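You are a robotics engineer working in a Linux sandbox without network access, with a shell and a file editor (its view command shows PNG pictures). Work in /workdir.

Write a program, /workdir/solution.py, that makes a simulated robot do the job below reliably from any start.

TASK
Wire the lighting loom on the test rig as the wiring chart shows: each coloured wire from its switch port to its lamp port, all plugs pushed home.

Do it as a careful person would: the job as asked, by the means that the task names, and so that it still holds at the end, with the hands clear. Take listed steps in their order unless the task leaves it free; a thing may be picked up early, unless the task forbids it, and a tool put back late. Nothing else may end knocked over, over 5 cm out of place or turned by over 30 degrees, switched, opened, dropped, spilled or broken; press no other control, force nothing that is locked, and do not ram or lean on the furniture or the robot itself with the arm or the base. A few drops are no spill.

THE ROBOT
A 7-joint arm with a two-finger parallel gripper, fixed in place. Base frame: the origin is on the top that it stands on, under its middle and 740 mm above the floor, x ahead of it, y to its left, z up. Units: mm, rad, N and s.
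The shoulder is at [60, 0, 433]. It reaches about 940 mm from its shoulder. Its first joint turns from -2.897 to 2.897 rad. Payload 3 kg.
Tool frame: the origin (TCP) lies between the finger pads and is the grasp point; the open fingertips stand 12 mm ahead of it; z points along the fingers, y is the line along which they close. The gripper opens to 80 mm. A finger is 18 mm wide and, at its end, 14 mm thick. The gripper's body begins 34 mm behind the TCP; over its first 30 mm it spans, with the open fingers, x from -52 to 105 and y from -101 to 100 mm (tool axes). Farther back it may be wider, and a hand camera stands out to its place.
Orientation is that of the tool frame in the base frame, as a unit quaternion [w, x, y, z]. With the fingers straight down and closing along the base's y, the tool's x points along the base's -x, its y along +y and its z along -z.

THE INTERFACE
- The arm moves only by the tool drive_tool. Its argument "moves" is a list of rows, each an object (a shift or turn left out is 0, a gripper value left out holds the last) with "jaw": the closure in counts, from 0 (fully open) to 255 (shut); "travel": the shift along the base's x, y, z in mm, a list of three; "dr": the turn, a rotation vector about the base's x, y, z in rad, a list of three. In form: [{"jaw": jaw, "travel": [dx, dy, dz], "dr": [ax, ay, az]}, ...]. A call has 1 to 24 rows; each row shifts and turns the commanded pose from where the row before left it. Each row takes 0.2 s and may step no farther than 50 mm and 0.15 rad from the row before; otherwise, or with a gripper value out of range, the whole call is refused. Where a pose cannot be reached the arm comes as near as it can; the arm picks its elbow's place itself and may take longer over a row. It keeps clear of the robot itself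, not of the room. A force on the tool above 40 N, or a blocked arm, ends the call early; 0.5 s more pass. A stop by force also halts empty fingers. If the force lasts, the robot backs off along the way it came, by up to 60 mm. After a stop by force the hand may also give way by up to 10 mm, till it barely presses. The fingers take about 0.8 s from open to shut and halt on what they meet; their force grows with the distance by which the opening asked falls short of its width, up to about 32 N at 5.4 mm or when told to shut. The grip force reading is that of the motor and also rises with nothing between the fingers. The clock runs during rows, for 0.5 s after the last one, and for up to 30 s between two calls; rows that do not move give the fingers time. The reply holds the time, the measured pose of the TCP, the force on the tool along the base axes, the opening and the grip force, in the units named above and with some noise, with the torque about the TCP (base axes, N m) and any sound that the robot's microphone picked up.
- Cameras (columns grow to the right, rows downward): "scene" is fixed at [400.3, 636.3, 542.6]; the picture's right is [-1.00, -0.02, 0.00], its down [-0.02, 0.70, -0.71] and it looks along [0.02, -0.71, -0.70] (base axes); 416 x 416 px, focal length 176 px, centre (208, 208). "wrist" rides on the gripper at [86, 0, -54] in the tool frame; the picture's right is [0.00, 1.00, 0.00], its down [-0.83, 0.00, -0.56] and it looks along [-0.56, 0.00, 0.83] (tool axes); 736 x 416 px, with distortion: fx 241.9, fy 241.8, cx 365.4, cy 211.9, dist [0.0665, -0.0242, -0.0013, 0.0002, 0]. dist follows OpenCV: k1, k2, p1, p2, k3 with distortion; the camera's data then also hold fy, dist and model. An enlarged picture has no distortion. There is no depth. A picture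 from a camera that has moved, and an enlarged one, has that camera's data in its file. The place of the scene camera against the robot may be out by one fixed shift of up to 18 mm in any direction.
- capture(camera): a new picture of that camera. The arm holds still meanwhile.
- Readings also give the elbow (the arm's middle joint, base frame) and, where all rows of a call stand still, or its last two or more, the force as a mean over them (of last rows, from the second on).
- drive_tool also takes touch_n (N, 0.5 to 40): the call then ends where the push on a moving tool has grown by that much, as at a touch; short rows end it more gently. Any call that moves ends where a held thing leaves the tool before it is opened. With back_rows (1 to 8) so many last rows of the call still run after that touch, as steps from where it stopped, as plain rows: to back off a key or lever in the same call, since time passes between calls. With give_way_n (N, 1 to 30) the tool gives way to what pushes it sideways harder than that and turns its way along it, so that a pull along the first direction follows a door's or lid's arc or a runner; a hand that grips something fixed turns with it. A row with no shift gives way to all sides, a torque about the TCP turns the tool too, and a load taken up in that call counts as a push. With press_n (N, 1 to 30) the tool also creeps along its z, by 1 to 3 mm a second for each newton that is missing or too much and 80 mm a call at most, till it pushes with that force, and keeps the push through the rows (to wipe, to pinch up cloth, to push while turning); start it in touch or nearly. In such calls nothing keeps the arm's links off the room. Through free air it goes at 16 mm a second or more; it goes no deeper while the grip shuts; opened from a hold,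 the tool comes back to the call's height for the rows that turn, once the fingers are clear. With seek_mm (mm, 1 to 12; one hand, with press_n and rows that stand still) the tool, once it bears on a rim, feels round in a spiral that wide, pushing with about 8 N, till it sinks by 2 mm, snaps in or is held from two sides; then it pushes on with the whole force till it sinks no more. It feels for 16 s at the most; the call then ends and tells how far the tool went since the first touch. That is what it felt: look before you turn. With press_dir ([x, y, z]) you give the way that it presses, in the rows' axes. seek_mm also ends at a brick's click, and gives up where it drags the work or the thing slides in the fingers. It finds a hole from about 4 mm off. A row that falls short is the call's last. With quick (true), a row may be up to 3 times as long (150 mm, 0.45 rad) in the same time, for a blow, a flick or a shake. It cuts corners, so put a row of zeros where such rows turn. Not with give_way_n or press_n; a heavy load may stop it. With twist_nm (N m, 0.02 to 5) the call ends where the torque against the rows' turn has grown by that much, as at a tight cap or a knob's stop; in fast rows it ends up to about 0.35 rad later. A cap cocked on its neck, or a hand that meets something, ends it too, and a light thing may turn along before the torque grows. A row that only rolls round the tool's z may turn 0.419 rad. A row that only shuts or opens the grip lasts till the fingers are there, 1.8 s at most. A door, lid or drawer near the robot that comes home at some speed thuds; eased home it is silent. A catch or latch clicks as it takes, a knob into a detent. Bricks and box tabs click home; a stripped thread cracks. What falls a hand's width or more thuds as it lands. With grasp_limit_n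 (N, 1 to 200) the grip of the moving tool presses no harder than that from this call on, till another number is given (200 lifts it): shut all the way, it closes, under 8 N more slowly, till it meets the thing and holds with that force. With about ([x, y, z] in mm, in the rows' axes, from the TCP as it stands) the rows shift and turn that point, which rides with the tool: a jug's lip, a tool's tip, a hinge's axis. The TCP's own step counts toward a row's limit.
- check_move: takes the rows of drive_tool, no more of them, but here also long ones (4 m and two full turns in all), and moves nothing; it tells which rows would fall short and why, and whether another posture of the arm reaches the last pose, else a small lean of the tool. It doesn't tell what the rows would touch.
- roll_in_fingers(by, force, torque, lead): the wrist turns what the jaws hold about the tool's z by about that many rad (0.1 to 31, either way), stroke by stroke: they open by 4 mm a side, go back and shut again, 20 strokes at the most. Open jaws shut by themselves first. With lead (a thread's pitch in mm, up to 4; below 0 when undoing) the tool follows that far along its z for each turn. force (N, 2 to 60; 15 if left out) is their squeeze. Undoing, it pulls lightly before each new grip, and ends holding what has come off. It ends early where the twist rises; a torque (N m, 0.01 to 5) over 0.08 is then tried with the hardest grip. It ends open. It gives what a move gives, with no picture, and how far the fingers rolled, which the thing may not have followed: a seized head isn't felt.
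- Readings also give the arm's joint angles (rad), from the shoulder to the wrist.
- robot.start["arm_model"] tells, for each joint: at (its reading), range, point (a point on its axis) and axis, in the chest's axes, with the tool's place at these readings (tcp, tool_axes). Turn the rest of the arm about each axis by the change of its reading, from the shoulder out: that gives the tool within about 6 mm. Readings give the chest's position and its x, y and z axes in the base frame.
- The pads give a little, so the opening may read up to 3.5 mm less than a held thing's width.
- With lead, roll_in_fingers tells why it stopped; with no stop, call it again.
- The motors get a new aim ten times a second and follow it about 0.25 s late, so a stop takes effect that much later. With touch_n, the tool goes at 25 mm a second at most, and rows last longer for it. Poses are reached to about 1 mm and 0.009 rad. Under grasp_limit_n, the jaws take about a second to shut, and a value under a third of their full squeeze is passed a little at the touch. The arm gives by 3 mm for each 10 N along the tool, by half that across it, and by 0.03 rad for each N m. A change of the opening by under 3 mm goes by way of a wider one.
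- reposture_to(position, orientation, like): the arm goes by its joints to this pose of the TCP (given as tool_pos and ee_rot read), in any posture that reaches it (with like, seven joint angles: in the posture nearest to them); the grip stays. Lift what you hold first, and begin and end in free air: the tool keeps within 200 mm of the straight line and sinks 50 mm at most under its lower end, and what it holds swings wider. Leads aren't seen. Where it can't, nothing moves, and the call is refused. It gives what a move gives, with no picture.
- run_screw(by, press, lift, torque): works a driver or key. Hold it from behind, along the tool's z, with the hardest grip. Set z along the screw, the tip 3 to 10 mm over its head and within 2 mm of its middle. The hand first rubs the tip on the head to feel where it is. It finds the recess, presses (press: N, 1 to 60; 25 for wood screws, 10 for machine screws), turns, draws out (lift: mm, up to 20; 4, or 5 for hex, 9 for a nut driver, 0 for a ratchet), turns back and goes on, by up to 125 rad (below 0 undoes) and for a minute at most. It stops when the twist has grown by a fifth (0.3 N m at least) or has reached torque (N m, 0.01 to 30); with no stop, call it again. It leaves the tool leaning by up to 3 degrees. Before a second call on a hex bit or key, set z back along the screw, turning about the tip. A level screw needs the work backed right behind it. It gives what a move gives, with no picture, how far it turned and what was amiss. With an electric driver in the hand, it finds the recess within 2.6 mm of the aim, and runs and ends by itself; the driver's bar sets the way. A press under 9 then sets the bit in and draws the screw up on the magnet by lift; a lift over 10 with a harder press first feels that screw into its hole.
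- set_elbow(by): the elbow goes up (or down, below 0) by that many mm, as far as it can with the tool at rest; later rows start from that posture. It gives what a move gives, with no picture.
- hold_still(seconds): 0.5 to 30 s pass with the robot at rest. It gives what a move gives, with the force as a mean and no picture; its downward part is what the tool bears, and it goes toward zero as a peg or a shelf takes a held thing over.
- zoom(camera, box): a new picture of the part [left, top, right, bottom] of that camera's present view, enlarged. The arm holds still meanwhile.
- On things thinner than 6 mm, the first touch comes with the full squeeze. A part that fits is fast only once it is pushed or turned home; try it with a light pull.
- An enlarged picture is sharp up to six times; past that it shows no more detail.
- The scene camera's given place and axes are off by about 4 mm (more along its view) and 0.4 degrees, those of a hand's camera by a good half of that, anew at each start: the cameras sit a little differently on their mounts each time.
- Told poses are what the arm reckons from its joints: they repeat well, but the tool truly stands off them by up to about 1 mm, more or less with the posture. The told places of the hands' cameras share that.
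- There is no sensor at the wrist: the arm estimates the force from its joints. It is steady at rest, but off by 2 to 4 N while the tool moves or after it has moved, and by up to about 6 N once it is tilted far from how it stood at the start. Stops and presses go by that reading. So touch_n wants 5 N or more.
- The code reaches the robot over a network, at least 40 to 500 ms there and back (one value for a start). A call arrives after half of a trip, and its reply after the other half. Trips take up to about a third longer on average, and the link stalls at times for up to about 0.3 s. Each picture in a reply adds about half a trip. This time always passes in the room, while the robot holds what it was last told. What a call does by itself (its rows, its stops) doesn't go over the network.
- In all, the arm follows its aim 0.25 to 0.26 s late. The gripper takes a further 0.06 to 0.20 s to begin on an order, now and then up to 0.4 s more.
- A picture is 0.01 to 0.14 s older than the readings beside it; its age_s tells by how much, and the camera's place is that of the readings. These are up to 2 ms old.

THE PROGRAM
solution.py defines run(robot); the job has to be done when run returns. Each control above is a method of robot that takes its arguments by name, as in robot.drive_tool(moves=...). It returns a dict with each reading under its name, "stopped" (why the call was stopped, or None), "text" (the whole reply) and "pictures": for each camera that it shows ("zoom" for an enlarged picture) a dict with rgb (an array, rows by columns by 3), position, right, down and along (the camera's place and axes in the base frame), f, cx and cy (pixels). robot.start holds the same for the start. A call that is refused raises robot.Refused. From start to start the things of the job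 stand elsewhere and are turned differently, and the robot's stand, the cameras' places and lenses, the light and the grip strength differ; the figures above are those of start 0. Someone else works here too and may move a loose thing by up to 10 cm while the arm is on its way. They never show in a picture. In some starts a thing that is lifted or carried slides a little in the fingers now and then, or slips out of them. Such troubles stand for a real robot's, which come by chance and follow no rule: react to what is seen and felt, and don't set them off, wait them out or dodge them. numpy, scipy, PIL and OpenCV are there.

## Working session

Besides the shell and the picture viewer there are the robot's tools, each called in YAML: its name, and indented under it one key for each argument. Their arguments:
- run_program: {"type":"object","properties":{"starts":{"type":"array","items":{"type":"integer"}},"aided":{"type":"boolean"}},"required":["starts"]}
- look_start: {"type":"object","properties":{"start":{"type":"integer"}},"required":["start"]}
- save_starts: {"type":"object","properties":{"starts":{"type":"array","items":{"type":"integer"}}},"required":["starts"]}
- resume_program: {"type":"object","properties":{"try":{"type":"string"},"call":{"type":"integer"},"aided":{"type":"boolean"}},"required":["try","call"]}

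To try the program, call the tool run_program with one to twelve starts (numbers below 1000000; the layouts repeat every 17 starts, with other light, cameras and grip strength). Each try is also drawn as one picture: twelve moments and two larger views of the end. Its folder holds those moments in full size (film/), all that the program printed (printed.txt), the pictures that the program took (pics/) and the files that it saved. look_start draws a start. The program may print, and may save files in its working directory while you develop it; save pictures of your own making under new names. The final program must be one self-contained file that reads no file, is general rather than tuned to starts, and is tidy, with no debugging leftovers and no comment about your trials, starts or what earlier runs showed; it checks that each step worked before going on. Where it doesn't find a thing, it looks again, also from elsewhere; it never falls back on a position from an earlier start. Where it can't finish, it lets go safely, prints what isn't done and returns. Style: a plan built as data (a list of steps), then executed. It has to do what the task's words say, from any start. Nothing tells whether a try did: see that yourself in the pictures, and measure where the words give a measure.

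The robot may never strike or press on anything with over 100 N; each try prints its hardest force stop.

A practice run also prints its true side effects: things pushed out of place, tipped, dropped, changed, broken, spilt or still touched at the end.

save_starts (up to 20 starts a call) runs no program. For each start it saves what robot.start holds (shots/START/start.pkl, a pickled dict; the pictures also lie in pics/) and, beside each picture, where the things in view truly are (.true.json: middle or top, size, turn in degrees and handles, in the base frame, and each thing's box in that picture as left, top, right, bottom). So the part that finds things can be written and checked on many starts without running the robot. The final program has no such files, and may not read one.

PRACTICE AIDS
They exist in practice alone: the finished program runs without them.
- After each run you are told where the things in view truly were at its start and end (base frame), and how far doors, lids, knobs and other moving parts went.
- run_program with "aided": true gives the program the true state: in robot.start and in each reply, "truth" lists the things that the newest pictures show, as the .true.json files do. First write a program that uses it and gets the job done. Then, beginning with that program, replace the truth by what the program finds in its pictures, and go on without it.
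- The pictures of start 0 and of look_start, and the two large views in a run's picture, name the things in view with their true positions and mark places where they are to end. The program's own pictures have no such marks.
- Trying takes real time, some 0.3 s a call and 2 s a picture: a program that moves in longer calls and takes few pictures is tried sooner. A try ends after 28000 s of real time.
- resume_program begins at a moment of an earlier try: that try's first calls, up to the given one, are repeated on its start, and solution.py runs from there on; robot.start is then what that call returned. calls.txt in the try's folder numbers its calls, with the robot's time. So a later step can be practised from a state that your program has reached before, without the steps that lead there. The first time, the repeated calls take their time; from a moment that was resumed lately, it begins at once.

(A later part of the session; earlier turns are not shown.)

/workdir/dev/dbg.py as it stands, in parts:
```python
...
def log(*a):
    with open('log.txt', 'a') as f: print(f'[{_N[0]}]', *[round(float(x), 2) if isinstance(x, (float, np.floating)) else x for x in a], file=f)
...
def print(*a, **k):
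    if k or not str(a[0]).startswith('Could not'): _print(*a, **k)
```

```bash
cd /workdir; cat src/g_grips.py src/k_plan.py; cat build.sh dev/sm.py dev/lv.sh
```

```text
# ---------------------------------------------------------------- choosing a grip

LEAN = 0.3                  # keeps the gripper's body off the tall lamps when the plug is home
LEANS = {port: (LEAN, 0.0) if "SWITCH" in port else (0.1, LEAN) if "INDICATOR" in port else (LEAN,) for port in PORTS}
HEADINGS = (-1.1, 2.6)      # the headings to which the wrist turns without a change of posture
FINGER = 14.0               # a finger's thickness
WIRE_LENGTH = 520.0

# For each kind of grip: the fingertips' height over the bench, the TCP's over what is gripped, the fingertips'
# over it before they go down, how far short they may stop, and the price of each mm of wire under them.
Heights = namedtuple("Heights", "tips tcp hover short price")
GRIP_HEIGHTS = {
    "leaning": Heights(1.2, 7.5, 7.0, 1.6, 3.0),
    "upright": Heights(1.2, 7.5, 7.0, 3.3, 1.2),
    "shallow": Heights(4.3, 10.5, 7.0, 1.2, 1.0),
    "wire": Heights(0.3, 2.0, 4.5, 1.4, 3.0),
}

# The hand's corners in the tool's frame: its body, the camera and what stands opposite, the fingertips.
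HAND = np.vstack([corners.reshape(-1, 3) for corners in (
    lattice([-18, 18], [-100, 100], [-34]), lattice([-27, 27], [-100, 100], [-60]),
    lattice([-52, 105], [-45, 45], [-56]), lattice([-9, 9], [-27, 27], [12]))])

Grip = namedtuple("Grip", "around kind cost pose over heading lean gap entry slide spot")
Spot = namedtuple("Spot", "point course tether past_middle")


def tip_drop(lean):
    """How far the fingertips reach below the TCP."""
    return 12 * np.cos(lean) + 9 * abs(np.sin(lean))


def overlap(beads, places, heading, lean, half_width, front=9.5):
    """By how much each bead reaches into the space that the fingers pass on their way down or up."""
    offset = beads.points - places[..., None, :]
    along, across = offset @ ahead(heading), np.abs(offset @ aside(heading))
    front, rear = front + 10 * np.sin(lean), 9.5 + offset[..., 2] * np.tan(lean)
    return beads.radii + np.minimum(np.minimum(front - along, rear + along), half_width - across)


def ploughing(points, start, ends):
    """How far the fingers push any of the points along, on a level way from the start to each of the ends."""
    ways = (ends - start)[:, :2]
    along, across = np.split(np.vstack([unit(ways), unit(ways)[:, ::-1] * [1, -1]]) @ (points - start)[:, :2].T, 2)
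    lengths = np.linalg.norm(ways, axis=1, keepdims=True)
    return (np.minimum(lengths + 18 - along, lengths) * (along > 0) * (np.abs(across) < 18)).max(1, initial=0)


class Surroundings:
    """A loose plug for a port, with its twin and the wires round it; filled gives the colour in each filled port."""

    def __init__(self, plug, port, twins, beads, views, filled, arm):
        beads = beads.with_plugs(twins)
        self.plug, self.twins, self.beads, self.views, self.arm = plug, twins, beads, views, arm
        self.goal, self.leans = port_place(port) - [60, 0, PORT_Z], LEANS[port]
        self.anchors = [port_place(end) for end, colour in filled.items() if colour == plug.colour]
        self.rigid = lattice(np.arange(-46, 0, 8), [PORTS[end] for end in filled], [PORT_Z]).reshape(-1, 3)
        along, across, above = plug.frame.to_local(beads.points).T
        self.own = beads.colours == plug.colour
        body = self.own & (along > -48) & (along < 6) & (np.abs(across) < 5) & (np.abs(above) < 10)
        pin = np.isin(beads.colours, ["black", "white"]) & (np.abs(along - 7) < 9) & (np.abs(across) < 3) & (above < 6)
        heap = (beads.colours == "heap") & (along > -44) & (along < 14) & (np.abs(across) < 9)
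        self.itself = body | pin | heap
        self.trailing = self.own & (along < 0) & (np.abs(across) < 5 - 0.08 * along)

    def hand_fits(self, places, axes, gap):
        """At which of the places the hand is within reach and keeps off the rig and the plugs in it."""
        x, y, z = np.moveaxis((self.rigid - places[..., None, :]) @ axes, -1, 0)
        body = (np.abs(x) < 27) & (np.abs(y) < 107) & (z < -27.5)
        fingers = (np.abs(x) < 15) & (np.abs(y) < gap / 2 + FINGER + 2 - 0.5 * z)
        clear = ~(body | fingers).any(-1) & (places[..., 0] + (HAND @ axes[0]).max() < -4)
        return clear & (self.arm.overreach(Frame(places, axes)) < 0) & ~self.arm.cramped(Frame(places, axes))

    def way_in(self, near, over, heading, lean, pin_ahead):
        """The nearest offset at which the fingers and the pin pass between the raised wires, and its cost."""
        span = np.arange(-52, 53, 4)
        offsets = lattice(span, span, [0]).reshape(-1, 3)
        costs = 0.05 * np.linalg.norm(offsets, axis=1)
        tops = self.beads.points[:, 2] + self.beads.radii
        parts = (over[2] - tip_drop(lean), FINGER, 9.5, 20), (9, 5, pin_ahead, 6 * (pin_ahead > 0))
        for lowest, half_width, front, price in parts:
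            depth = overlap(self.beads.only(near & (tops > lowest)), over + offsets, heading, lean, half_width, front)
            costs += price * ramp(depth.max(1, initial=-9), -5, 1)
        costs[~self.hand_fits(over + offsets, tool_axes(heading, lean), 0)] = np.inf
        return offsets[costs.argmin()], costs.min()

    def way_out(self, grip, correction):
        """The poses that bring the plug out from under the wires, with its pin kept low where there is room."""
        places = np.array([correction, correction if grip.entry is None else grip.entry]) + grip.over.origin + 3 * UP
        upright = tool_axes(grip.heading, 0)
        dip = grip.kind == "leaning" and grip.entry is not None and self.hand_fits(places, upright, 11).all()
        return [Frame(place, upright if dip else grip.pose.axes) for place in places]

    def spreading(self, grip):
        """A pose past the grip and a wider gap, which bend the brushed wires clear of the fingers."""
        for past, wider in ((12, 24), (6, 24), (0, 24), (6, 12), (0, 12)):
            pose = shifted(grip.over, -past * unit(grip.entry))
            if self.hand_fits(pose.origin, pose.axes, grip.gap + wider):
                return pose, grip.gap + wider
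        return grip.over, grip.gap

    def grip(self, kind, cost, target, heading, lean, gap, others, slide=0 * UP, spot=None):
        """The grip, with the cost of whatever is in the fingers' way added; None where the hand does not fit."""
        heights, axes = GRIP_HEIGHTS[kind], tool_axes(heading, lean)
        place = np.r_[target[:2], max(tip_drop(lean) + heights.tips, target[2] + heights.tcp)]
        if not HEADINGS[0] <= heading <= HEADINGS[1] or not self.hand_fits(place, axes, gap):
            return None
        hover = target[2] + heights.hover
        over = np.r_[place[:2], hover + tip_drop(lean)]
        near = others & (np.linalg.norm(self.beads.points - place, axis=1) < 90)
        beads = self.beads.only(near)
        along, across, _ = ((beads.points - place) @ turn(UP * heading)).T
        z, depth = beads.points[:, 2], overlap(beads, place, heading, lean, gap / 2 + FINGER)
        tips = place[2] - tip_drop(lean) + np.clip(along + 6, 0, 18) * np.sin(lean)
        pliant = (beads.radii < 3) & (np.abs(across) > PLUG_RADIUS)
        rise = np.maximum(np.where(pliant, 4.5, z + beads.radii) - tips, 0)
        pinched = (np.abs(across) < gap / 2 - 1) & (z > tips)
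        hindrance = np.where(rise > 5, 25, rise * heights.price + 5 * pinched + 0.25 * (z - 3))
        cost += (hindrance * ramp(depth, -2.5, 0.5) * ramp(-z, -hover - 5, -hover - 1)).max(initial=0)
        pin_ahead = (self.plug.at(PIN) - place) @ ahead(heading) * (kind == "leaning")
        over_pin = (overlap(beads, place, heading, lean, 5, pin_ahead) > -3) & (z > 7) & (along > 0) & (pin_ahead > 0)
        entry = None
        if (over_pin | (depth > -4) & (z > hover)).any():
            entry, detour = self.way_in(near & ~self.trailing, over, heading, lean, pin_ahead)
            cost += 0.5 + detour
        return Grip(self, kind, cost, Frame(place, axes), Frame(over, axes), heading, lean, gap, entry, slide, spot)

    def plug_grips(self):
        """Grips on the plug's body: leaning, to take it to its port, or otherwise, to shift it first."""
        plug = self.plug
        leans = np.clip(np.add(self.leans, plug.pitch), 0.0, 0.36)
        kinds = [*(("leaning", 1.5 * rank, 0, lean) for rank, lean in enumerate(leans)),
                 ("upright", 4, 0, 0.0), ("upright", 7, np.pi, 0.0), ("upright", 5.5, 0, -0.5),
                 ("shallow", 4.5, 0, 0.0), ("shallow", 7.5, np.pi, 0.0)]
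        skews = (0, 0.15, -0.15, 0.3, -0.3, 0.45, -0.45, 0.7, -0.7)
        for (kind, cost, flip, lean), skew in itertools.product(kinds, skews):
            heading = wrap(plug.heading + skew + flip)
            alongs = (-21, -17) if kind == "leaning" else (-18, -10, -2)
            for along, (slack, shift) in itertools.product(alongs, ((9, 0), (5, 0), (9, 2), (9, -2))):
                extra = 0.15 * (along - alongs[0]) + 5 * abs(skew) + 0.3 * (slack < 9) + 0.2 * abs(shift)
                yield self.grip(kind, cost + extra, plug.at(along) + shift * aside(heading), heading, lean,
                                2 * PLUG_RADIUS + slack + 24 * abs(skew), ~self.itself)

    def sliding_grips(self):
        """Grips that come down ahead of the plug and slide back along it, pushing away what lies beside it."""
        plug = self.plug
        if plug.at(-5)[2] < PLUG_RADIUS + 3:
            kinds = ("upright", 9, 0.0), ("upright", 9.5, LEAN), ("shallow", 10, 0.0)
            for (kind, cost, lean), along, skew in itertools.product(kinds, (10, 18, 26), (0, 0.2, -0.2)):
                way = (along + 10) * ahead(plug.heading)
                yield self.grip(kind, cost + 0.05 * along + 5 * abs(skew), plug.at(-10) + way, plug.heading + skew,
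                                lean, 2 * PLUG_RADIUS + 6 + 24 * abs(skew), ~self.itself, -way)

    def wire_spots(self):
        """Places where the wire shows, with its course, its length to a plugged end and how far past its middle."""
        plug, beads = self.plug, self.beads
        chosen = self.own & (beads.radii < 3) & ~self.itself
        wire, from_plug = beads.points[chosen], beads.along_wire(plug.colour, plug.at(-42))[chosen]
        from_end, tethers = np.full((2, len(wire)), np.inf)
        for twin in self.twins:
            from_end = beads.along_wire(plug.colour, twin.at(-42))[chosen]
        for end in self.anchors:
            from_end = beads.along_wire(plug.colour, end - [42, 0, 0])[chosen]
            tethers = np.minimum(WIRE_LENGTH - 60 - np.linalg.norm(wire - plug.nose, axis=1), from_end + 20)
        left = [k for k in np.argsort(wire[:, 2]) if wire[k, 2] < 32]
        while left:
            k = left[0]
            distances = np.linalg.norm(wire - wire[k], axis=1)
            stretch = wire[distances < 10]
            if np.ptp(stretch[:, :2], axis=0).max() > 7:
                course = np.linalg.svd((stretch - stretch.mean(0)) * [1, 1, 0])[2][0]
                yield Spot(wire[distances < 4].mean(0), course, tethers[k], (from_plug[k] - from_end[k]) / 2)
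            left = [other for other in left if np.linalg.norm((wire[other] - wire[k])[:2]) > 8]

    def slack(self, spot, places):
        """How much farther from the wire's plugged end than each of the places the spot may go."""
        return spot.tether - sum(np.linalg.norm(places - end, axis=-1) for end in self.anchors)

    def wire_grips(self):
        """Grips on the wire behind the plug, to draw the plug out of a crowd or away from the rig."""
        for spot in self.wire_spots():
            point, course = spot.point, spot.course
            length = np.linalg.norm(point - self.plug.nose)
            if not 46 < length < 270:
                continue
            offsets = self.beads.points - point
            itself = self.own & (np.abs(np.cross(offsets, course)[:, 2]) < 5) & (self.beads.radii < 3)
            cost = 6.5 + 0.015 * length + 0.2 * max(point[2] - 15, 0) + 8 * ramp(spot.past_middle, 0, 120)
            cost += 15 * ramp(girth(self.views, point, course), 4.0, 4.9) + 15 * ramp(-self.slack(spot, point), -60, 0)
            for flip, lean, skew in itertools.product((0, np.pi), (0.0, 0.35, -0.5), (0, 0.4, -0.4, 0.75, -0.75)):
                heading = wrap(heading_of(course) + flip + skew)
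                yield self.grip("wire", cost + 10 * abs(lean) + 8 * abs(skew) + 0.3 * abs(heading), point, heading,
                                lean, 12 + 18 * abs(skew), ~itself, spot=spot)

    def held_by(self, grip, tool):
        """The plug's pose in the tool's frame, once the fingers have squared it or drawn it after them."""
        nose, heading = self.plug.nose, self.plug.heading
        if grip.kind == "wire":
            distance, heading = np.linalg.norm(nose - grip.spot.point), heading_of(nose - tool.origin)
        else:
            distance = (nose - tool.origin) @ ahead(heading)
            heading = grip.heading + np.pi * (np.cos(heading - grip.heading) < 0)
        nose = np.r_[(tool.origin + distance * ahead(heading))[:2], nose[2]]
        return tool.relate(self.plug._replace(nose=nose, heading=heading).frame)

    def laying_costs(self, grip, middles, pointing, hands):
        """The cost of leaving the plug at each of the middles, pointing that way, with the hand at its place for it."""
        others = self.beads.only(~self.itself & ~self.trailing)
        offset = np.abs((others.points - middles[:, None]) @ turn(UP * pointing))
        crowding = others.radii + np.minimum(32 - offset[..., 0], 27 - offset[..., 1])
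        follows = (others.colours == self.plug.colour) & (grip.kind == "wire")
        costs = (crowding * np.where((others.points[:, 2] < 17) & ~follows, 1.0, 0.25)).max(1, initial=0)
        raised = others.points[(others.points[:, 2] > 12) & ~follows]
        costs += 0.4 * np.maximum(ploughing(raised, self.way_out(grip, 0 * UP)[-1].origin, hands.origin) - 10, 0)
        for leeway in ([5, 10, 8], [-5, -8, 8]):
            costs += 30 * ~self.hand_fits(middles + leeway, tool_axes(0.7 * pointing, self.leans[0]), 20)
        return np.where(self.hand_fits(hands.origin, hands.axes, 20), costs, 1000)

    def free_place(self, grip, held):
        """A pose of the hand that lays the held plug, turned toward the rig, in a free spot on its way."""
        pointing = heading_of(grip.pose.carry(held).axes[:, 0])
        heading = np.clip(grip.heading - pointing, 0, 2.9)
        axes, pointing = tool_axes(heading, grip.lean), pointing + heading - grip.heading
        span = np.arange(-120, 121, 5)
        start = self.plug.at(-15)
        middles = np.clip(start + lattice(span[12:], span, [0]).reshape(-1, 3), [-260, -280, 0], [-75, 300, 0])
        middles[:, 2] = PLUG_RADIUS + 1
        places = middles - axes @ held.to_world([-15, 0, 0])
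        places[:, 2] = np.maximum(places[:, 2], tip_drop(grip.lean) + 4.5)
        costs = self.laying_costs(grip, middles, pointing, Frame(places, axes))
        costs += 0.07 * np.linalg.norm(middles - start, axis=1) + 0.05 * np.linalg.norm(middles - self.goal, axis=1)
        costs += 0.2 * np.maximum(start[0] - middles[:, 0], 0)
        return Frame(places[costs.argmin()], axes) if costs.min() < 1000 else grip.pose

    def pull(self, grip):
        """A pose of the hand that draws the plug by its wire to where there is room beside it."""
        start = np.r_[self.plug.at(-15)[:2], PLUG_RADIUS + 1]
        chord = (grip.pose.origin - start)[:2]
        lengths = np.arange(40, 170, 6)
        least, pose = 1000, grip.pose
        for swing in np.arange(-0.9, 0.91, 0.15):
            way = ahead(heading_of(chord) + swing)
            middles = start + np.outer(lengths, way)
            places = middles + np.linalg.norm(chord) * way
            places[:, 2] = tip_drop(grip.lean) + 5
            axes = tool_axes(np.clip(grip.heading + swing, min(grip.heading + 0.3, 0), HEADINGS[1]), grip.lean)
            costs = self.laying_costs(grip, middles, heading_of(-way), Frame(places, axes))
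            costs += 0.04 * lengths + 10 * swing ** 2
            costs += np.maximum(-self.slack(grip.spot, places), 0) + np.maximum(-BENCH_DEPTH - places[:, 0], 0)
            if costs.min() < least:
                least, pose = costs.min(), Frame(places[costs.argmin()], axes)
        return pose


# ---------------------------------------------------------------- the plan

Step = namedtuple("Step", "title action arguments tries")

PREPARATION = [
    Step("locate the rig", Fitter.locate_rig, (), 3),
    Step("read the chart", Fitter.read_chart, (), 2),
    Step("find the plugs", Fitter.survey, (), 1),
]
CHECK = Step("check the ports", Fitter.check_ports, (), 1)
PARK = Step("take the hand clear", Fitter.park, (), 2)
ROUNDS = 3


def dragging(first, second):
    """How likely a wire with the first plugs is to drag one with the second plugs up against the rig."""
    lines = [np.vstack([plug.at(np.arange(-230, 1, 10)) for plug in plugs])[:, :2] for plugs in (first, second)]
    distance = np.linalg.norm(lines[0][:, None] - lines[1], axis=-1).min()
    lead = max(plug.nose[0] for plug in second) - max(plug.nose[0] for plug in first)
    return ramp(-distance, -40, -20) * ramp(lead, -5, 50)


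def hindrance(fitter, first, second):
    """How much harder the second wire's plugs are to get at once the first wire is moved and plugged in."""
    if not fitter.loose[first] or not fitter.loose[second]:
        return 0.0
    total = 8 * dragging(fitter.loose[first], fitter.loose[second])
    for port, plug in itertools.product(fitter.open_ports(first), fitter.loose[second]):
        start, goal = fitter.plug_for(first, port).nose[1], PORTS[port]
        x, y, _ = plug.at(-15)
        way = np.sign(goal - start)
        beneath = 1 - ramp(abs(goal - y), 25, 45)
        swept = ramp(way * (y - start), -30, 0) * ramp(way * (goal - y), -40, 60)
        total += beneath * (0.7 + 2.5 * ramp(x, -80, -50))
        total += swept * 1.5 * (1 + ramp(-x, 100, 150) + ramp(x, -70, -45))
    return total


def wiring_plan(fitter):
    """A step for each wire that is left, in an order that buries none of them under several others."""
    colours = [colour for colour in fitter.chart if fitter.open_ports(colour)]
    costs = {pair: hindrance(fitter, *pair) for pair in itertools.permutations(colours, 2)}

    def burial(order):
        return sum(sum(costs[earlier, colour] for earlier in order[:k]) ** 2 for k, colour in enumerate(order))

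    return [Step(f"lead the {colour} wire from {' to '.join(fitter.chart[colour])}", Fitter.connect, (colour,), 7)
            for colour in min(itertools.permutations(colours), key=burial)] + [CHECK]


def execute(fitter, step):
    """Tries a step as often as it allows, checking the ports whenever a plug was heard to come out."""
    for _ in range(step.tries):
        worked = attempt(fitter, step.title, step.action, *step.arguments)
        if fitter.arm.heard["pop"]:
            attempt(fitter, CHECK.title, CHECK.action)
        if worked:
            return True
    return False


def run(robot):
    fitter = Fitter(robot)
    if not all(execute(fitter, step) for step in PREPARATION):
        print("Not done: no wire is plugged in.")
        return
    for _ in range(ROUNDS):
        for step in wiring_plan(fitter):
            if fitter.arm.reply["t"] > 1400 and step is not CHECK: continue  #dbg
            execute(fitter, step)
        if len(fitter.filled) == len(PORTS):
            break
    execute(fitter, PARK)
    undone = [f"{colour} to {port}" for colour in fitter.chart for port in fitter.open_ports(colour)]
    print(f"Not done: {', '.join(undone)}." if undone else "All seven wires are plugged in as the chart shows.")
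#!/bin/bash
cd /workdir
if [ "$1" = final ]; then cat src/[a-y]_*.py | grep -v '#dbg$' > solution.py; else cat src/[a-y]_*.py dev/dbg.py $1 > solution.py; fi
python3 -c "import ast;ast.parse(open('solution.py').read())"; wc -l solution.py
import sys,re,glob
run=int(sys.argv[1])
for d in sorted(glob.glob('/workdir/runs/%03d_start*'%run),key=lambda d:int(d.split('start')[1])):
    if len(sys.argv)>2 and d.split('start')[1] not in sys.argv[2:]: continue
    out=[['prep']]; last=''; done=True; ck=[]
    for l in open(d+'/log.txt'):
        if l[0]!='[': continue
        n=l[1:l.index(']')]; w=l.split()
        if '=====' in l:
            if done or out[-1][0][:3]!=w[2][:3]: out.append([w[2][:3]]); done=False
        elif w[1]=='to': out[-1][0]=out[-1][0][:3]+(w[3] if w[2]=='SWITCH' else 'L')
        elif 'pushed True' in l: done=True
        elif w[1]=='check': ck.append((float(re.search(r'(-?[\d.]+) \[',l[6:])[1]),float(l.split('[')[2].split()[0])))
        elif w[1]=='inspect': last=n+':'+'/'.join('%s,%s,%s'%m for m in re.findall(r'\((-?\d+),(-?\d+),\S+ h(-?\d+)',l))
        elif w[1]=='grip': out[-1].append('%s %s%d%s'%(last,w[2][0].upper(),float(w[4]),'~'*('SLIDE' in l)))
        elif 'TROUBLE' in l: out[-1].append('!'+('nogrip' if 'no good' in l else 'missed' if 'fingers missed' in l else w[-1][:5]))
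        elif w[1]=='survey' and len(out)>1: out[-1].append('srv')
        else:
            for k in (' pop','FORCE','SHAKE','thud','RESEAT','no snap','SHORT','UNNOTICED','STRAI','regrip','blocked'):
                if k in l: out[-1].append(k.strip().upper()[:5] if k!='regrip' else 'rg')
    print('#',d.split('start')[1],' '.join(b[0] if len(b)==2 and b[0]!='prep' else '['+' '.join(b)+']' for b in out if len(b)>1),'| chk',len(ck),ck and (min(c[0] for c in ck[-14:]),min(c[1] for c in ck[-14:])))
#!/bin/bash
# verbose but trimmed log of a run folder: lv.sh FOLDERGLOB [from [to]]
awk -v a=${2:-0} -v b=${3:-9999} '{n=substr($1,2)+0} n>=a && n<=b' /workdir/runs/$1/log.txt | grep -v -E 'soft|check [A-Z]|  down|! [A-Z0-9a-z]+ snap' | sed -E 's/ +/ /g; s/\[ /[/g; s/ refused 0//; s/skew 0.00 //; s/(pushed True|shut [0-9.]+) .*/\1/; s/(===== [a-z]+).*/\1/; s/lead the .* (the|a|no) /\1 /; s/([0-9])\.( |\])/\1\2/g' | cut -c1-130
```

```bash
cd /workdir; cat src/e_plugs.py; grep -h SHORT runs/026_*/log.txt | cut -c1-260 | head -20; grep -h "regrip" runs/026_*/log.txt | cut -c1-140
```

```text
# ---------------------------------------------------------------- plugs and wires

UNSEEN = -1.0
PIN = 13.0
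PLUG_RADIUS = 5.5
WIRE_RADIUS = 1.8
TILE = 170.0
# The coloured part as a stack of cylinders (rear, front, radius), measured from the base of the pin.
PLUG_PROFILE = [(-24.8, 0, 5.5), (-27.5, -24, 4.9), (-30, -27, 4.2), (-32, -29, 3.6), (-38, -31, 2.7),
                (-46, -37, WIRE_RADIUS)]


class Plug(namedtuple("Plug", "colour nose heading pitch")):
    """A plug's pose: the base of its pin, and where the pin points."""

    @classmethod
    def lying(cls, colour, frame):
        return cls(colour, np.r_[frame.origin[:2], PLUG_RADIUS], heading_of(frame.axes[:, 0]), 0.0)

    @property
    def frame(self):
        return Frame(self.nose, turn(UP * self.heading) @ turn([0, -self.pitch, 0]))

    def at(self, along):
        return self.nose + np.multiply.outer(along, self.frame.axes[:, 0])

    def moved(self, change):
        """The plug shifted (ahead, aside, up) and turned (heading, pitch) about the middle of its body."""
        middle = self.at(-15) + turn(UP * self.heading) @ change[:3]
        turned = Plug(self.colour, middle, wrap(self.heading + change[3]), self.pitch + change[4])
        return turned._replace(nose=turned.at(15))

    def settled(self):
        """The plug set flat on the bench if it was seen nearly so."""
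        flat = abs(self.pitch) < 0.09 and self.at(-15)[2] < PLUG_RADIUS + 3
        return self._replace(nose=np.r_[self.nose[:2], PLUG_RADIUS], pitch=0.0) if flat else self

    def outline_distance(self, eye, rays):
        """By how much each ray passes outside the plug's outline, in mm."""
        eye, rays = self.frame.to_local(eye), rays @ self.frame.axes
        across = np.hypot(rays[:, 1], rays[:, 2]) + 1e-6
        nearest = eye - rays * (rays[:, 1:] @ eye[1:] / across ** 2)[:, None]
        offset = np.hypot(nearest[:, 1], nearest[:, 2])
        distances = []
        for rear, front, radius in PLUG_PROFILE:
            slant = np.abs(rays[:, 0]) * np.sqrt(np.maximum(radius ** 2 - offset ** 2, 0))
            beyond = np.maximum(nearest[:, 0] - front, rear - nearest[:, 0]) * across - slant
            distances.append(np.maximum(offset - radius, beyond))
        return np.min(distances, 0)


def seen_on_bench(view, points):
    """Which points the picture shows against the bench, not against the rig or the robot's stand."""
    eye = view.camera.origin
    slope = (points - eye) / np.maximum(eye[2] - points[..., 2:], 1)
    ground = eye + slope * eye[2]
    plate = view.base.to_local(eye + slope * (eye[2] - 85))
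    stand = (np.abs(plate[..., :2] - [-20, 50]) < 182).all(-1)
    stand |= np.linalg.norm(ground - view.base.origin, axis=-1) < 135
    return view.shows(points) & (ground[..., 0] < -2) & ~stand


def colour_at(views, colour, points):
    """How surely the points have the colour, by all the pictures that show them."""
    seen, known = 0.03, 0.1
    for view in views:
        share, trust = evidence(view, colour, view.project(points))
        shown = seen_on_bench(view, points)
        seen, known = seen + share * shown, known + np.maximum(trust, share) * shown
    return (seen / known).astype(np.float32)


def plug_pattern(heading, cell):
    """Weights that add up to about 1 over a plug with its wire, and to about 0 over anything else."""
    reach = np.arange(-28, 29) * cell
    grid = lattice(reach, reach)
    along, across = grid @ ahead(heading)[:2] - 15, np.abs(grid @ aside(heading)[:2])
    body = (along < -1) & (along > -26)
    parts = [
        (0.7, body & (across < 4.8)),
        (0.3, (along < -30) & (along > -54) & (across < 1.6)),
        (-0.5, body & (across > 8) & (across < 11)),
        (-0.3, (along < -35) & (along > -50) & (across > 4.5) & (across < 8)),
        (-0.3, (along > 4) & (along < 10) & (across < 6)),
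        (-0.15, (along > 4) & (along < 24) & (across < 2)),
    ]
    return sum(weight * part / part.sum() for weight, part in parts).astype(np.float32)


def spot_plugs(views, colour, low, high, level, cell=1.5):
    """Rough poses of what looks like a plug at that height in a rectangle, likeliest first."""
    points = lattice(np.arange(low[0], high[0], cell), np.arange(low[1], high[1], cell), [level])[:, :, 0]
    shares = colour_at(views, colour, points)
    headings = np.arange(-np.pi, np.pi, np.pi / 24)
    scores = np.array([cv2.filter2D(shares, -1, plug_pattern(h, cell), borderType=cv2.BORDER_CONSTANT)
                       for h in headings])
    best, plugs = scores.max(0), []
    while best.max() > 0.42 and len(plugs) < 4:
        i, j = np.unravel_index(best.argmax(), best.shape)
        heading = headings[scores[:, i, j].argmax()]
        plugs.append(Plug(colour, points[i, j] + 15 * ahead(heading), heading, 0.0))
        local = plugs[-1].frame.to_local(points)
        best[(np.abs(local[..., 0] + 20) < 35) & (np.abs(local[..., 1]) < 9)] = 0
    return plugs


def outline_samples(view, plug, step=0.7):
    """Rays round the plug, with how surely each shows its colour and how far each can tell."""
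    sight = unit(plug.at(-15) - view.camera.origin)
    side = unit(np.cross(plug.frame.axes[:, 0], sight))
    lengthwise = np.cross(sight, side)
    half = 23 * plug.frame.axes[:, 0] @ lengthwise + 9
    grid = lattice(np.arange(-half, half, step), np.arange(-10, 10.1, step)).reshape(-1, 2)
    points = plug.at(-19) + grid @ [lengthwise, side]
    points = points[(points - plug.at(-44)) @ lengthwise > 0]
    points = points[view.shows(points) if plug.colour in HUES else seen_on_bench(view, points)]
    if len(points) == 0:
        return np.zeros((0, 3)), np.zeros(0), np.zeros(0)
    return (unit(points - view.camera.origin), *evidence(view, plug.colour, view.project(points)))


def fit_plugs(views, plugs):
    """The poses whose outlines together best match the pictures, and their overlap (0 to 1, or UNSEEN)."""
    def moved(x):
        return [plug.moved(change * [1, 1, 1, 0.05, 0.05]) for plug, change in zip(plugs, x[1:].reshape(-1, 5))]

    def drawn(x):
        distance = np.min([np.concatenate([plug.outline_distance(eye, rays) for eye, rays, *_ in samples])
                           for plug in moved(x)], 0)
        return 0.5 - 0.5 * np.tanh((distance - 0.2 - 0.6 * np.tanh(x[0])) / (2 * blur))

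    for blur in (1.0, 0.4):
        samples = [(view.camera.origin, *outline_samples(view, plug)) for view in views for plug in plugs]
        shares, trust = (np.concatenate([s[k] for s in samples]) for k in (2, 3))
        if trust.sum() < 500:
            return plugs, UNSEEN
        fit = least_squares(lambda x: np.r_[(drawn(x) - shares) * trust, 0.3 * x], np.zeros(1 + 5 * len(plugs)),
                            max_nfev=15, ftol=1e-3)
        model, plugs = drawn(fit.x), moved(fit.x)
    return plugs, np.minimum(model, shares) @ trust / (np.maximum(model, shares) @ trust + 1)


def find_plugs(views, colour, low, high, wanted):
    """Up to so many loose plugs of the colour within a rectangle, likeliest first."""
    found = []
    for level in (PLUG_RADIUS, 15, 25, 35):
        guesses = spot_plugs(views, colour, low, high, level)
        fits = [fit_plugs(views, [guess]) for guess in guesses]
        if len(guesses) > 1 and np.linalg.norm(guesses[0].at(-15) - guesses[1].at(-15)) < 20 and fits[0][1] < 0.8:
            fits.append(fit_plugs(views, guesses[:2]))
        for plugs, overlap in sorted(fits, key=lambda fit: -fit[1]):
            for plug in plugs:
                new = all(np.linalg.norm(plug.at(-20) - other.at(-20)) > 9 for other in found)
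                in_port = plug.nose[0] > -10 and plug.nose[2] > PORT_Z - 10
                if overlap > 0.62 and 1.5 < plug.at(-15)[2] < 60 and new and not in_port:
                    found.append(plug)
        if len(found) >= wanted:
            break
    return found[:wanted]


def girth(views, point, course):
    """The greatest width with which a stretch of wire shows; more than a wire's where a second one runs along it."""
    widths = [0.0]
    for view in sorted(views, key=lambda view: np.linalg.norm((view.camera.origin - point)[:2]))[:3]:
        side = unit(np.cross(course, point - view.camera.origin))
        patch = point + lattice(np.arange(-16, 17, 2), np.arange(-7.5, 7.6, 0.5)) @ [course, side]
        rows = patch[seen_on_bench(view, patch).all(1)]
        if len(rows) > 6:
            widths.append(0.5 * sample(view.cover, view.project(rows)).sum(1).mean())
    return max(widths)


def wire_slip(view, colour, point, course):
    """The sideways shift with which a stretch of wire shows in the picture."""
    grid = lattice(np.arange(-12, 12.1), np.arange(-0.5, 0.51, 0.1), np.arange(-20, 21, 2))
    shifts, slopes, alongs = np.split(grid, 3, -1)
    side = np.cross(UP, course)
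    shares = colour_at([view], colour, point + alongs * course + (shifts + slopes * alongs) * side)
    scores = (shares[..., None] - 0.01 * np.abs(shifts) - 0.2 * np.abs(slopes)).mean(2)
    return side * shifts[:, :, 0][scores > scores.max() - 0.05].mean()


class Beads(namedtuple("Beads", "points radii colours")):
    """Wires and plugs as strings of balls."""

    @classmethod
    def joined(cls, parts):
        return cls(*map(np.concatenate, zip(*parts)))

    def only(self, chosen):
        return Beads(*(field[chosen] for field in self))

    def with_plugs(self, plugs):
        alongs, radii = np.array([10, 5, -4, -9, -14, -19, -23, -29]), [3.0] * 2 + [PLUG_RADIUS] * 5 + [4.0]
        return Beads.joined([self, *((plug.at(alongs), radii, ["plug"] * 8) for plug in plugs)])

    def along_wire(self, colour, start):
        """How far each bead is from the start along the wire; gaps and what other wires hide count for more."""
        own, count = self.colours == colour, len(self.points)
        first, second = cKDTree(self.points).query_pairs(22, output_type="ndarray").T
        steps = np.linalg.norm(self.points[first] - self.points[second], axis=1)
        steps = steps * np.where(own[first] & own[second], 1, 2.5) + 0.2 * np.maximum(steps - 7, 0) ** 2
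        leaps = 3.5 * np.linalg.norm(self.points - start, axis=1)
        links = np.r_[first, np.full(count, count)], np.r_[second, np.arange(count)]
        return csgraph.dijkstra(coo_matrix((np.r_[steps, leaps], links), (count + 1,) * 2), False, count)[:count]


def find_beads(views, middle, cell=1.5):
    """The balls in a tile round a place that fit inside one colour in all pictures, and heaps that hide the bench."""
    span = np.arange(-TILE / 2, TILE / 2, cell)
    points = lattice(middle[0] + span[span < -middle[0] - 2], middle[1] + span, np.arange(WIRE_RADIUS, 50, cell))
    pixels = [view.project(points) for view in views]
    sizes = np.array([view.camera.to_local(points)[..., 2] / view.focal[0] for view in views])
    shown = np.array([view.shows(points) for view in views])
    on_bench = np.array([seen_on_bench(view, points) for view in views])
    covered = np.all([sample(ndimage.grey_closing(sum(colour_maps(view).values()), 5), place[:, :, 0], 1.0) > 0.4
                      for view, place in zip(views, pixels)], 0)
    heaps = points[:, :, 0][ndimage.distance_transform_edt(covered & (on_bench[..., 0].sum(0) > 1), cell) > 4]
    heaps[:, 2] = PLUG_RADIUS
    parts = [(heaps, np.full(len(heaps), 4.0), np.full(len(heaps), "heap"))]
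    for colour in COLOURS:
        usable = shown if colour in HUES else on_bench
        depths = sizes * [sample(cv2.GaussianBlur(cv2.distanceTransform(
            np.uint8(colour_maps(view)[colour] > 0.5), cv2.DIST_L2, 5), (0, 0), 0.7), place)
            for view, place in zip(views, pixels)]
        room = np.where(usable, depths, 9).min(0) * (usable.sum(0) > 1)
        core = (room > 0.8) & (room > 0.85 * ndimage.maximum_filter(room, (5, 5, 9)))
        half_hidden = (usable * depths)[..., 0].max(0) * covered * (ndimage.maximum_filter(room.max(2), 9) < 0.8)
        core[..., 0] |= (half_hidden > 1.5) & (half_hidden < 3)
        radii = np.where(room[core] > 3.4, np.minimum(room[core], PLUG_RADIUS), WIRE_RADIUS)
        _, cells, counts = np.unique(np.round(points[core] / [3, 3, 6]), axis=0, return_inverse=True, return_counts=True)
        *middles, radii = (np.bincount(cells.ravel(), values) / counts for values in (*points[core].T, radii))
        parts.append((np.column_stack(middles), radii, np.full(len(radii), colour)))
    return Beads.joined(parts)


[19]   SHORT [ -14.8 -235.    49.7] [ -20.6 -235.7   49.7] [ 0.6  0.7  0.   2.7  0.8 -0.4  0.7] [-17.9  -1.8   1.8] []
[19]   SHORT [ -30.  -235.6   82.2] [ -23.9 -234.5   82.9] [ 0.7  0.6 -0.1  2.8  0.9 -0.4  0.6] [-1.1 -0.6 -0.4] []
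[24]   SHORT [-15.  -80.   49.4] [-21.  -80.4  49.4] [ 1.1  0.8 -0.5  2.3  0.6  0.1  1. ] [-16.2  -5.7   2.4] []
[24]   SHORT [-30.4 -80.5  81.9] [-23.8 -80.7  81.6] [ 1.2  0.8 -0.6  2.4  0.6  0.1  1. ] [-1.   0.1 -0.6] []
[43]   SHORT [ -15.1 -342.5   48.1] [ -20.4 -343.6   48.3] [ 0.7  0.6 -0.2  2.8  0.7 -0.1  0.6] [-19.   -2.3   2.1] []
[43]   SHORT [ -23.1 -333.6   80.6] [ -18.8 -332.9   80.6] [ 1.   0.5 -0.4  2.9  0.6  0.1  0.7] [-0.6  0.3  0.9] []
[53]   SHORT [ -15.3 -120.    49.5] [ -20.5 -120.6   48.9] [ 1.1  0.8 -0.4  2.4  0.9 -0.   0.7] [-15.   -1.7   1.3] []
[53]   SHORT [ -29.8 -120.7   81.4] [ -24.7 -120.5   81.6] [ 1.3  0.7 -0.5  2.5  0.9  0.   0.8] [-0.6  0.8  0.4] []
[58]   SHORT [-15.4 -40.   49.3] [-21.3 -40.3  48.3] [ 1.1  0.9 -0.5  2.2  0.5  0.2  1.1] [-14.4  -3.   -0.8] []
[58]   SHORT [-30.6 -40.1  80.8] [-24.8 -40.3  81.8] [ 1.2  0.8 -0.6  2.3  0.4  0.2  1.1] [-0.7 -0.1 -1. ] []
[63]   SHORT [ -15.6 -303.    49.5] [ -21.5 -303.8   49.5] [ 1.1  0.7 -0.6  2.9 -0.4 -0.2  1.7] [-17.9  -1.8  -1.5] []
[63]   SHORT [ -30.4 -297.5   81.5] [ -24.9 -296.7   81.1] [ 1.2  0.6 -0.7  2.9 -0.4 -0.1  1.6] [ 0.6 -0.7  0.8] []
[68]   SHORT [-15.5  40.   50.3] [-20.5  39.3  49.7] [ 0.8  0.9 -0.2  2.  -0.3  0.3  1.7] [-12.5  -3.9  -1.8] []
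[68]   SHORT [-29.6  39.2  82.3] [-24.4  39.4  82.8] [ 0.8  0.8 -0.3  2.  -0.3  0.3  1.7] [-0.9 -0.4 -0.5] []
[99]   SHORT [-15.2  40.   49.8] [-19.3  39.5  49.6] [ 0.9  0.9 -0.3  2.  -0.2  0.3  1.6] [-9.3 -3.2  1.9] []
[114]   SHORT [ -14.9 -195.    49.9] [ -20.3 -195.8   50. ] [ 1.   0.7 -0.5  2.7 -0.1 -0.2  1.5] [-15.8  -4.3   1.8] []
[114]   SHORT [ -29.5 -195.8   82.6] [ -24.3 -195.1   83. ] [ 1.1  0.6 -0.6  2.7 -0.1 -0.2  1.5] [ 0.4 -0.   0.2] []
[125]   SHORT [-15.9 239.   49.9] [-21.4 238.8  49.7] [ 0.6  1.3 -0.   0.9 -0.4  0.8  1.7] [-10.   -5.    3.5] []
[125]   SHORT [-30.3 235.6  82.2] [-24.9 235.7  82.2] [ 0.6  1.2 -0.   1.1 -0.4  0.8  1.7] [-0.5  0.4  0.2] []
[130]   SHORT [-15.5   0.   50.2] [-20.6  -0.5  49.9] [ 0.9  0.8 -0.3  2.1 -0.2  0.2  1.7] [-13.2  -3.1   1.8] []
[48]   regrip 0.93 12.78 ora(-141,-152,7.8 h17 p-0.14)
[184]   regrip 0.92 -0.78 yel(-71,-24,2.0 h9 p-0.30)
[86]   regrip 0.89 2.38 yel(-170,8,5.1 h1 p-0.10)
[88]   regrip 0.88 3.53 gre(-168,-196,6.2 h-15 p-0.10)
[50]   regrip -1.0 -0.15 blu(-112,101,2.4 h0 p-0.25)
[70]   regrip 0.89 3.91 red(-59,-119,6.0 h12 p-0.05)
[103]   regrip 0.93 -7.75 ora(-92,-184,2.6 h5 p-0.01)
[122]   regrip 0.93 7.6 ora(-149,-86,6.6 h19 p-0.13)
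[215]   regrip 0.95 -10.77 ora(-153,-189,1.5 h20 p-0.02)
[223]   regrip 0.86 8.36 ora(-61,-181,6.2 h4 p-0.21)
[34]   regrip -1.0 -0.97 red(-122,-169,3.9 h-4 p-0.12)
[42]   regrip 0.89 3.7 red(-99,-199,5.8 h-6 p-0.06)
[77]   regrip -1.0 2.18 blu(-113,235,4.0 h1 p-0.17)
[104]   regrip 0.91 8.89 bla(-81,235,6.6 h15 p-0.17)
[162]   regrip 0.91 10.55 gre(-59,-39,6.4 h8 p-0.18)
[167]   regrip 0.91 8.4 gre(-63,-41,6.1 h7 p-0.16)
[172]   regrip -1.0 10.34 gre(-66,-45,5.9 h2 p-0.26)
[177]   regrip -1.0 16.33 gre(-66,-46,7.7 h1 p-0.25)
[185]   regrip -1.0 11.51 gre(-69,-48,6.2 h3 p-0.26)
[193]   regrip -1.0 15.88 gre(-67,-48,7.7 h0 p-0.24)
[201]   regrip -1.0 10.57 gre(-69,-48,5.9 h2 p-0.26)
[228]   regrip 0.93 -11.02 gre(-72,-47,0.3 h20 p-0.08)
[49]   regrip 0.92 3.36 gre(-76,-59,2.8 h-2 p-0.29)
[64]   regrip 0.91 4.69 gre(-157,-36,3.5 h-4 p-0.29)
[118]   regrip 0.93 14.26 yel(-113,-164,8.2 h-16 p-0.18)
[156]   regrip 0.92 11.3 bla(-138,122,8.4 h13 p-0.14)
[101]   regrip 0.91 2.23 ora(-60,-258,5.6 h0 p-0.09)
[90]   regrip -1.0 22.09 blu(-59,180,9.3 h-1 p-0.23)
[95]   regrip -1.0 30.77 blu(-58,176,11.6 h-0 p-0.22)
[100]   regrip -1.0 22.52 blu(-58,178,9.5 h-0 p-0.23)
[105]   regrip -1.0 24.88 blu(-58,176,10.1 h-1 p-0.22)
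[117]   regrip -1.0 42.22 blu(-60,210,13.7 h-3 p-0.21)
[122]   regrip -1.0 26.98 blu(-59,201,10.8 h-0 p-0.22)
[127]   regrip -1.0 30.06 blu(-58,198,11.4 h-2 p-0.23)
[135]   regrip -1.0 26.27 blu(-58,197,10.5 h-1 p-0.23)
[143]   regrip -1.0 27.06 blu(-59,198,10.7 h-2 p-0.23)
[151]   regrip -1.0 26.97 blu(-59,197,10.5 h-2 p-0.23)
[159]   regrip -1.0 28.04 blu(-58,194,10.8 h-1 p-0.23)
[171]   regrip -1.0 17.86 blu(-61,178,8.1 h-2 p-0.25)
[179]   regrip -1.0 10.87 blu(-61,178,6.1 h-3 p-0.28)
[212]   regrip -1.0 19.56 blu(-113,280,8.5 h1 p-0.24)
```

```bash
cd /workdir; cat dev/vw.py; grep -c regrip runs/026_*/log.txt; dev/lv.sh '026_start83' 84 106; cd dev; python3 vw.py 26:83=88,89,90,95 
```

```text
from lib import *
ims=[];lab=[]
W=int(os.environ.get('W',520))
for a in sys.argv[1:]:
    r,ns=a.split('=')
    for n in ns.split(','):
        im=loadv(r,int(n)).rgb.astype(np.uint8); s=min(W/im.shape[1],W*0.566/im.shape[0])
        ims.append(cv2.resize(im,None,fx=s,fy=s,interpolation=cv2.INTER_AREA)); lab.append(f'{r}={n}')
sheet(ims,1560//W,'/tmp/a.png',lab)
runs/026_start69/log.txt:2
runs/026_start70/log.txt:1
runs/026_start71/log.txt:1
runs/026_start72/log.txt:6
runs/026_start73/log.txt:12
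runs/026_start76/log.txt:4
runs/026_start78/log.txt:1
runs/026_start83/log.txt:14
[84] shut 10.5
[84] to HEADLAMP: HIGH
[85] SHORT [-14.8 280 49.4] [-20.7 280.8 48.9] [0.7 1.4 -0.4 1 0.2 0.8 1.2] [-14.3 -7.7 1.1] []
[85] pushed True
[85] SHORT [-29.9 280.6 81.5] [-24.5 279.6 82 ] [0.7 1.3 -0.4 1.1 0.2 0.8 1.2] [-0.6 -1.6 -0.3] []
[85] ===== blue
[88] inspect blu(-70,171,9.5 h-56 p-0.28)
[88] grip leaning cost 3.0 [-23.1 -0 7.2] skew 0.45 lean 0.02 26.8 [0 0 0] 
[89] recheck 0.91 1.56 0.15
[89] shut 10.5
[90] regrip -1.0 22.09 blu(-59,180,9.3 h-1 p-0.23)
[90] LAID blu(-60,178,5.5 h-0 p0.00) [-80.2 178.3 18.3]
[93] inspect blu(-58,172,9.2 h-31 p-0.26)
[93] grip leaning cost 1.2 [-22.9 0 7.2] skew 0.15 lean 0.04 23.6 [0 0 0] 
[94] shut 10.9
[95] regrip -1.0 30.77 blu(-58,176,11.6 h-0 p-0.22)
[95] LAID blu(-60,175,5.5 h-0 p0.00) [-80.7 175 19.3]
[98] inspect blu(-60,169,9.6 h-32 p-0.29)
[98] grip upright cost 5.2 [-20.1 -0 7.2] skew 0.15 lean 0.00 23.6 [0 0 0] 
[99] recheck 0.92 2.4 0.06
[99] shut 10.9
[99] ! TOUCH9 None [-77.4 177.1 18.3] [-1.3 -1.2 1.2]
[100] regrip -1.0 22.52 blu(-58,178,9.5 h-0 p-0.23)
[100] LAID blu(-60,177,5.5 h-0 p0.00) [-80.6 177.1 18.2]
[103] inspect blu(-59,173,9.4 h-28 p-0.28)
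[103] grip shallow cost 4.9 [-20.9 -2 10.1] lean 0.00 20.0 None 
[104] shut 10.9
[104] ! TOUCH9 None [-78.2 175.5 20.5] [-1.8 -1.2 0 ]
[105] regrip -1.0 24.88 blu(-58,176,10.1 h-1 p-0.22)
[105] LAID blu(-61,175,5.5 h-0 p0.00) [-80.3 175.1 18.4]
[105] TROUBLE the blue plug
[105] ===== blue
```

View /tmp/a.png

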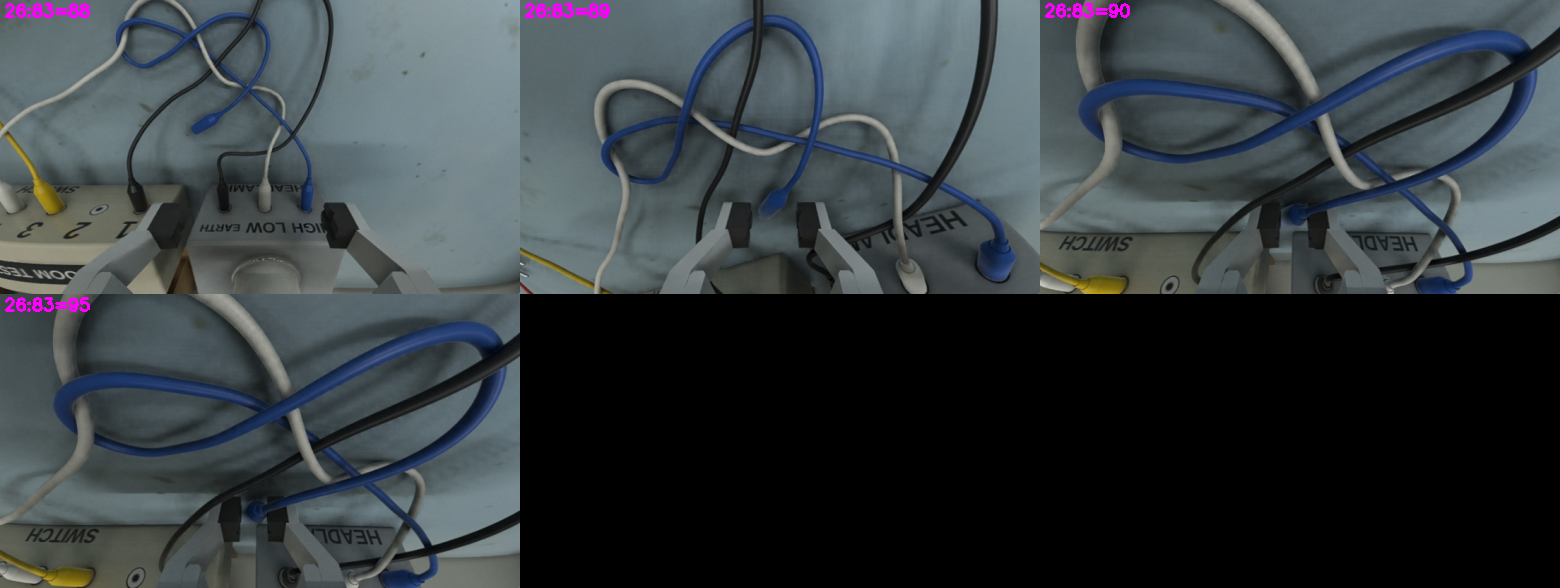

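```bash
cd /workdir; ls runs | tr '\n' ' ' | cut -c1-1500; echo; cat > /tmp/st.py <<'E'
import glob,re
for d in sorted(glob.glob('/workdir/runs/0[12]*_start*')):
    try: L=open(d+'/log.txt').read().split('\n')
    except: continue
    for i,l in enumerate(L):
        if ' grip leaning' in l:
            j=i
            while j>0 and 'inspect' not in L[j]: j-=1
            ps=[float(x) for x in re.findall(r' p(-?[\d.]+)\)',L[j])]
            if not ps or min(abs(p) for p in ps)<0.13: continue
            out=[]
            for m in L[i+1:i+22]:
                if '=====' in m or 'inspect' in m: break
                if any(k in m for k in('no snap','pushed','TROUBLE','regrip','LAID')): out.append(re.sub(r' +',' ',m)[5:60])
            if out and not any('regrip' in o for o in out): print(d[14:],l.split()[0],ps,re.search(r'lean \S+',l[20:])[0],out)
E
python3 /tmp/st.py | cut -c1-220
```

```text
002_start1 003_start0 004_start0 005_start0 005_start1 005_start2 005_start3 005_start4 005_start5 005_start6 005_start7 005_start8 006_start5 007_start0 007_start1 007_start10 007_start11 007_start12 007_start2 007_start3 007_start4 007_start6 007_start7 007_start8 007_start9 008_start13 008_start14 008_start15 008_start16 009_start0 009_start1 009_start11 009_start12 009_start4 009_start5 010_start0 010_start5 010_start7 011_start0 012_start0 012_start3 012_start5 012_start7 013_start0 013_start5 014_start1 014_start12 014_start2 014_start3 014_start4 014_start5 014_start7 014_start8 015_start12 015_start5 016_start1 016_start12 016_start4 016_start7 017_start4 018_start18 018_start19 018_start20 018_start21 018_start22 018_start24 018_start25 018_start27 018_start28 018_start29 018_start30 018_start32 019_start35 019_start36 019_start37 019_start38 019_start39 019_start41 019_start42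 019_start44 019_start45 019_start46 019_start47 019_start49 020_start52 020_start53 020_start54 020_start55 020_start58 020_start59 020_start62 020_start66 021_start53 022_start53 023_start52 024_start59 025_start54 026_start69 026_start70 026_start71 026_start72 026_start73 026_start76 026_start78 026_start83 

014_start2 [244] [-0.3] lean 0.00 [' TROUBLE plug the green wire into INDICATOR: LEFT the h', ' pushed [-0.8 -0.4 -0.2] [-11.4 -8.6 0.1] 10.6']
014_start5 [55] [-0.16] lean 0.14 ['pushed snap [0.4 0.9 0.2] [-20.5 5.8 0.5] 10.7']
014_start7 [60] [0.33] lean 0.36 ['pushed [-1.5 0.7 3.7] [-2.3 -1.5 1.5] 9.8', 'TROUBLE plug the green wire into INDICATOR: LEFT there ']
016_start4 [46] [0.13] lean 0.36 ['LAID gre(-108,-202,12.2 h0 p0.00)']
018_start19 [115] [-0.18, -0.15] lean 0.12 [' TROUBLE plug the yellow wire into SWITCH 3 the yellow ']
018_start19 [134] [-0.25] lean 0.05 [' TROUBLE plug the yellow wire into SWITCH 3 the yellow ']
018_start19 [145] [-0.28] lean 0.02 [' no snap [ 1.3 -0.4 1.2] [-8.9 -3.6 6.5]', ' pushed False [ 3.1 -0.2 2.1] [-15. -6.4 6.3] 9.8', ' no snap [ 1.2 -0.2 1.2] [-10.2 -0.4 3.3]', ' pushed False [ 2.6 -0. 1.6] [-16.7 -6.4
018_start19 [162] [-0.36] lean 0.00 [' TROUBLE plug the green wire into SWITCH 5 a finger cam']
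018_start21 [46] [-0.16] lean 0.14 ['pushed True [ 0.6 -0.3 0.3] [-14. -4.1 1.1] 10.2']
018_start21 [102] [-0.37] lean 0.00 [' TROUBLE plug the orange wire into SWITCH 7 the orange ']
020_start52 [49] [0.24, -0.13] lean 0.17 ['TROUBLE plug the green wire into SWITCH 5 a finger came']
025_start54 [29] [-0.21] lean 0.09 ['no snap [-16.2 -0.2 0.3] [-3. -0.4 -0.2]', 'pushed False [-6.1 -0.8 -1.4] [-1.8 -0.9 1. ] 10.2', 'no snap [-16.1 0.2 0.2] [-3.5 -1.3 0.7]', 'pushed False [-6.2 -1. -1.2] [-2.1 -1.3 -2
026_start73 [219] [-0.24] lean 0.06 [' TROUBLE lead the green wire from SWITCH 5 to INDICATOR']
026_start83 [189] [-0.23] lean 0.07 [' LAID blu(-118,282,5.5 h-0 p0.00) [-139.4 281.9 16.8]']
026_start83 [196] [-0.16] lean 0.14 [' LAID blu(-101,295,5.5 h-1 p0.00) [-117.7 295.3 18.3]']
026_start83 [203] [-0.19] lean 0.11 [' LAID blu(-71,198,5.5 h0 p0.00) [-91.1 197.6 18.1]']
026_start83 [215] [-0.14] lean 0.16 [' pushed True [ 0.3 0.3 -0.7] [-13. -4.8 2.1] 10.5']
```

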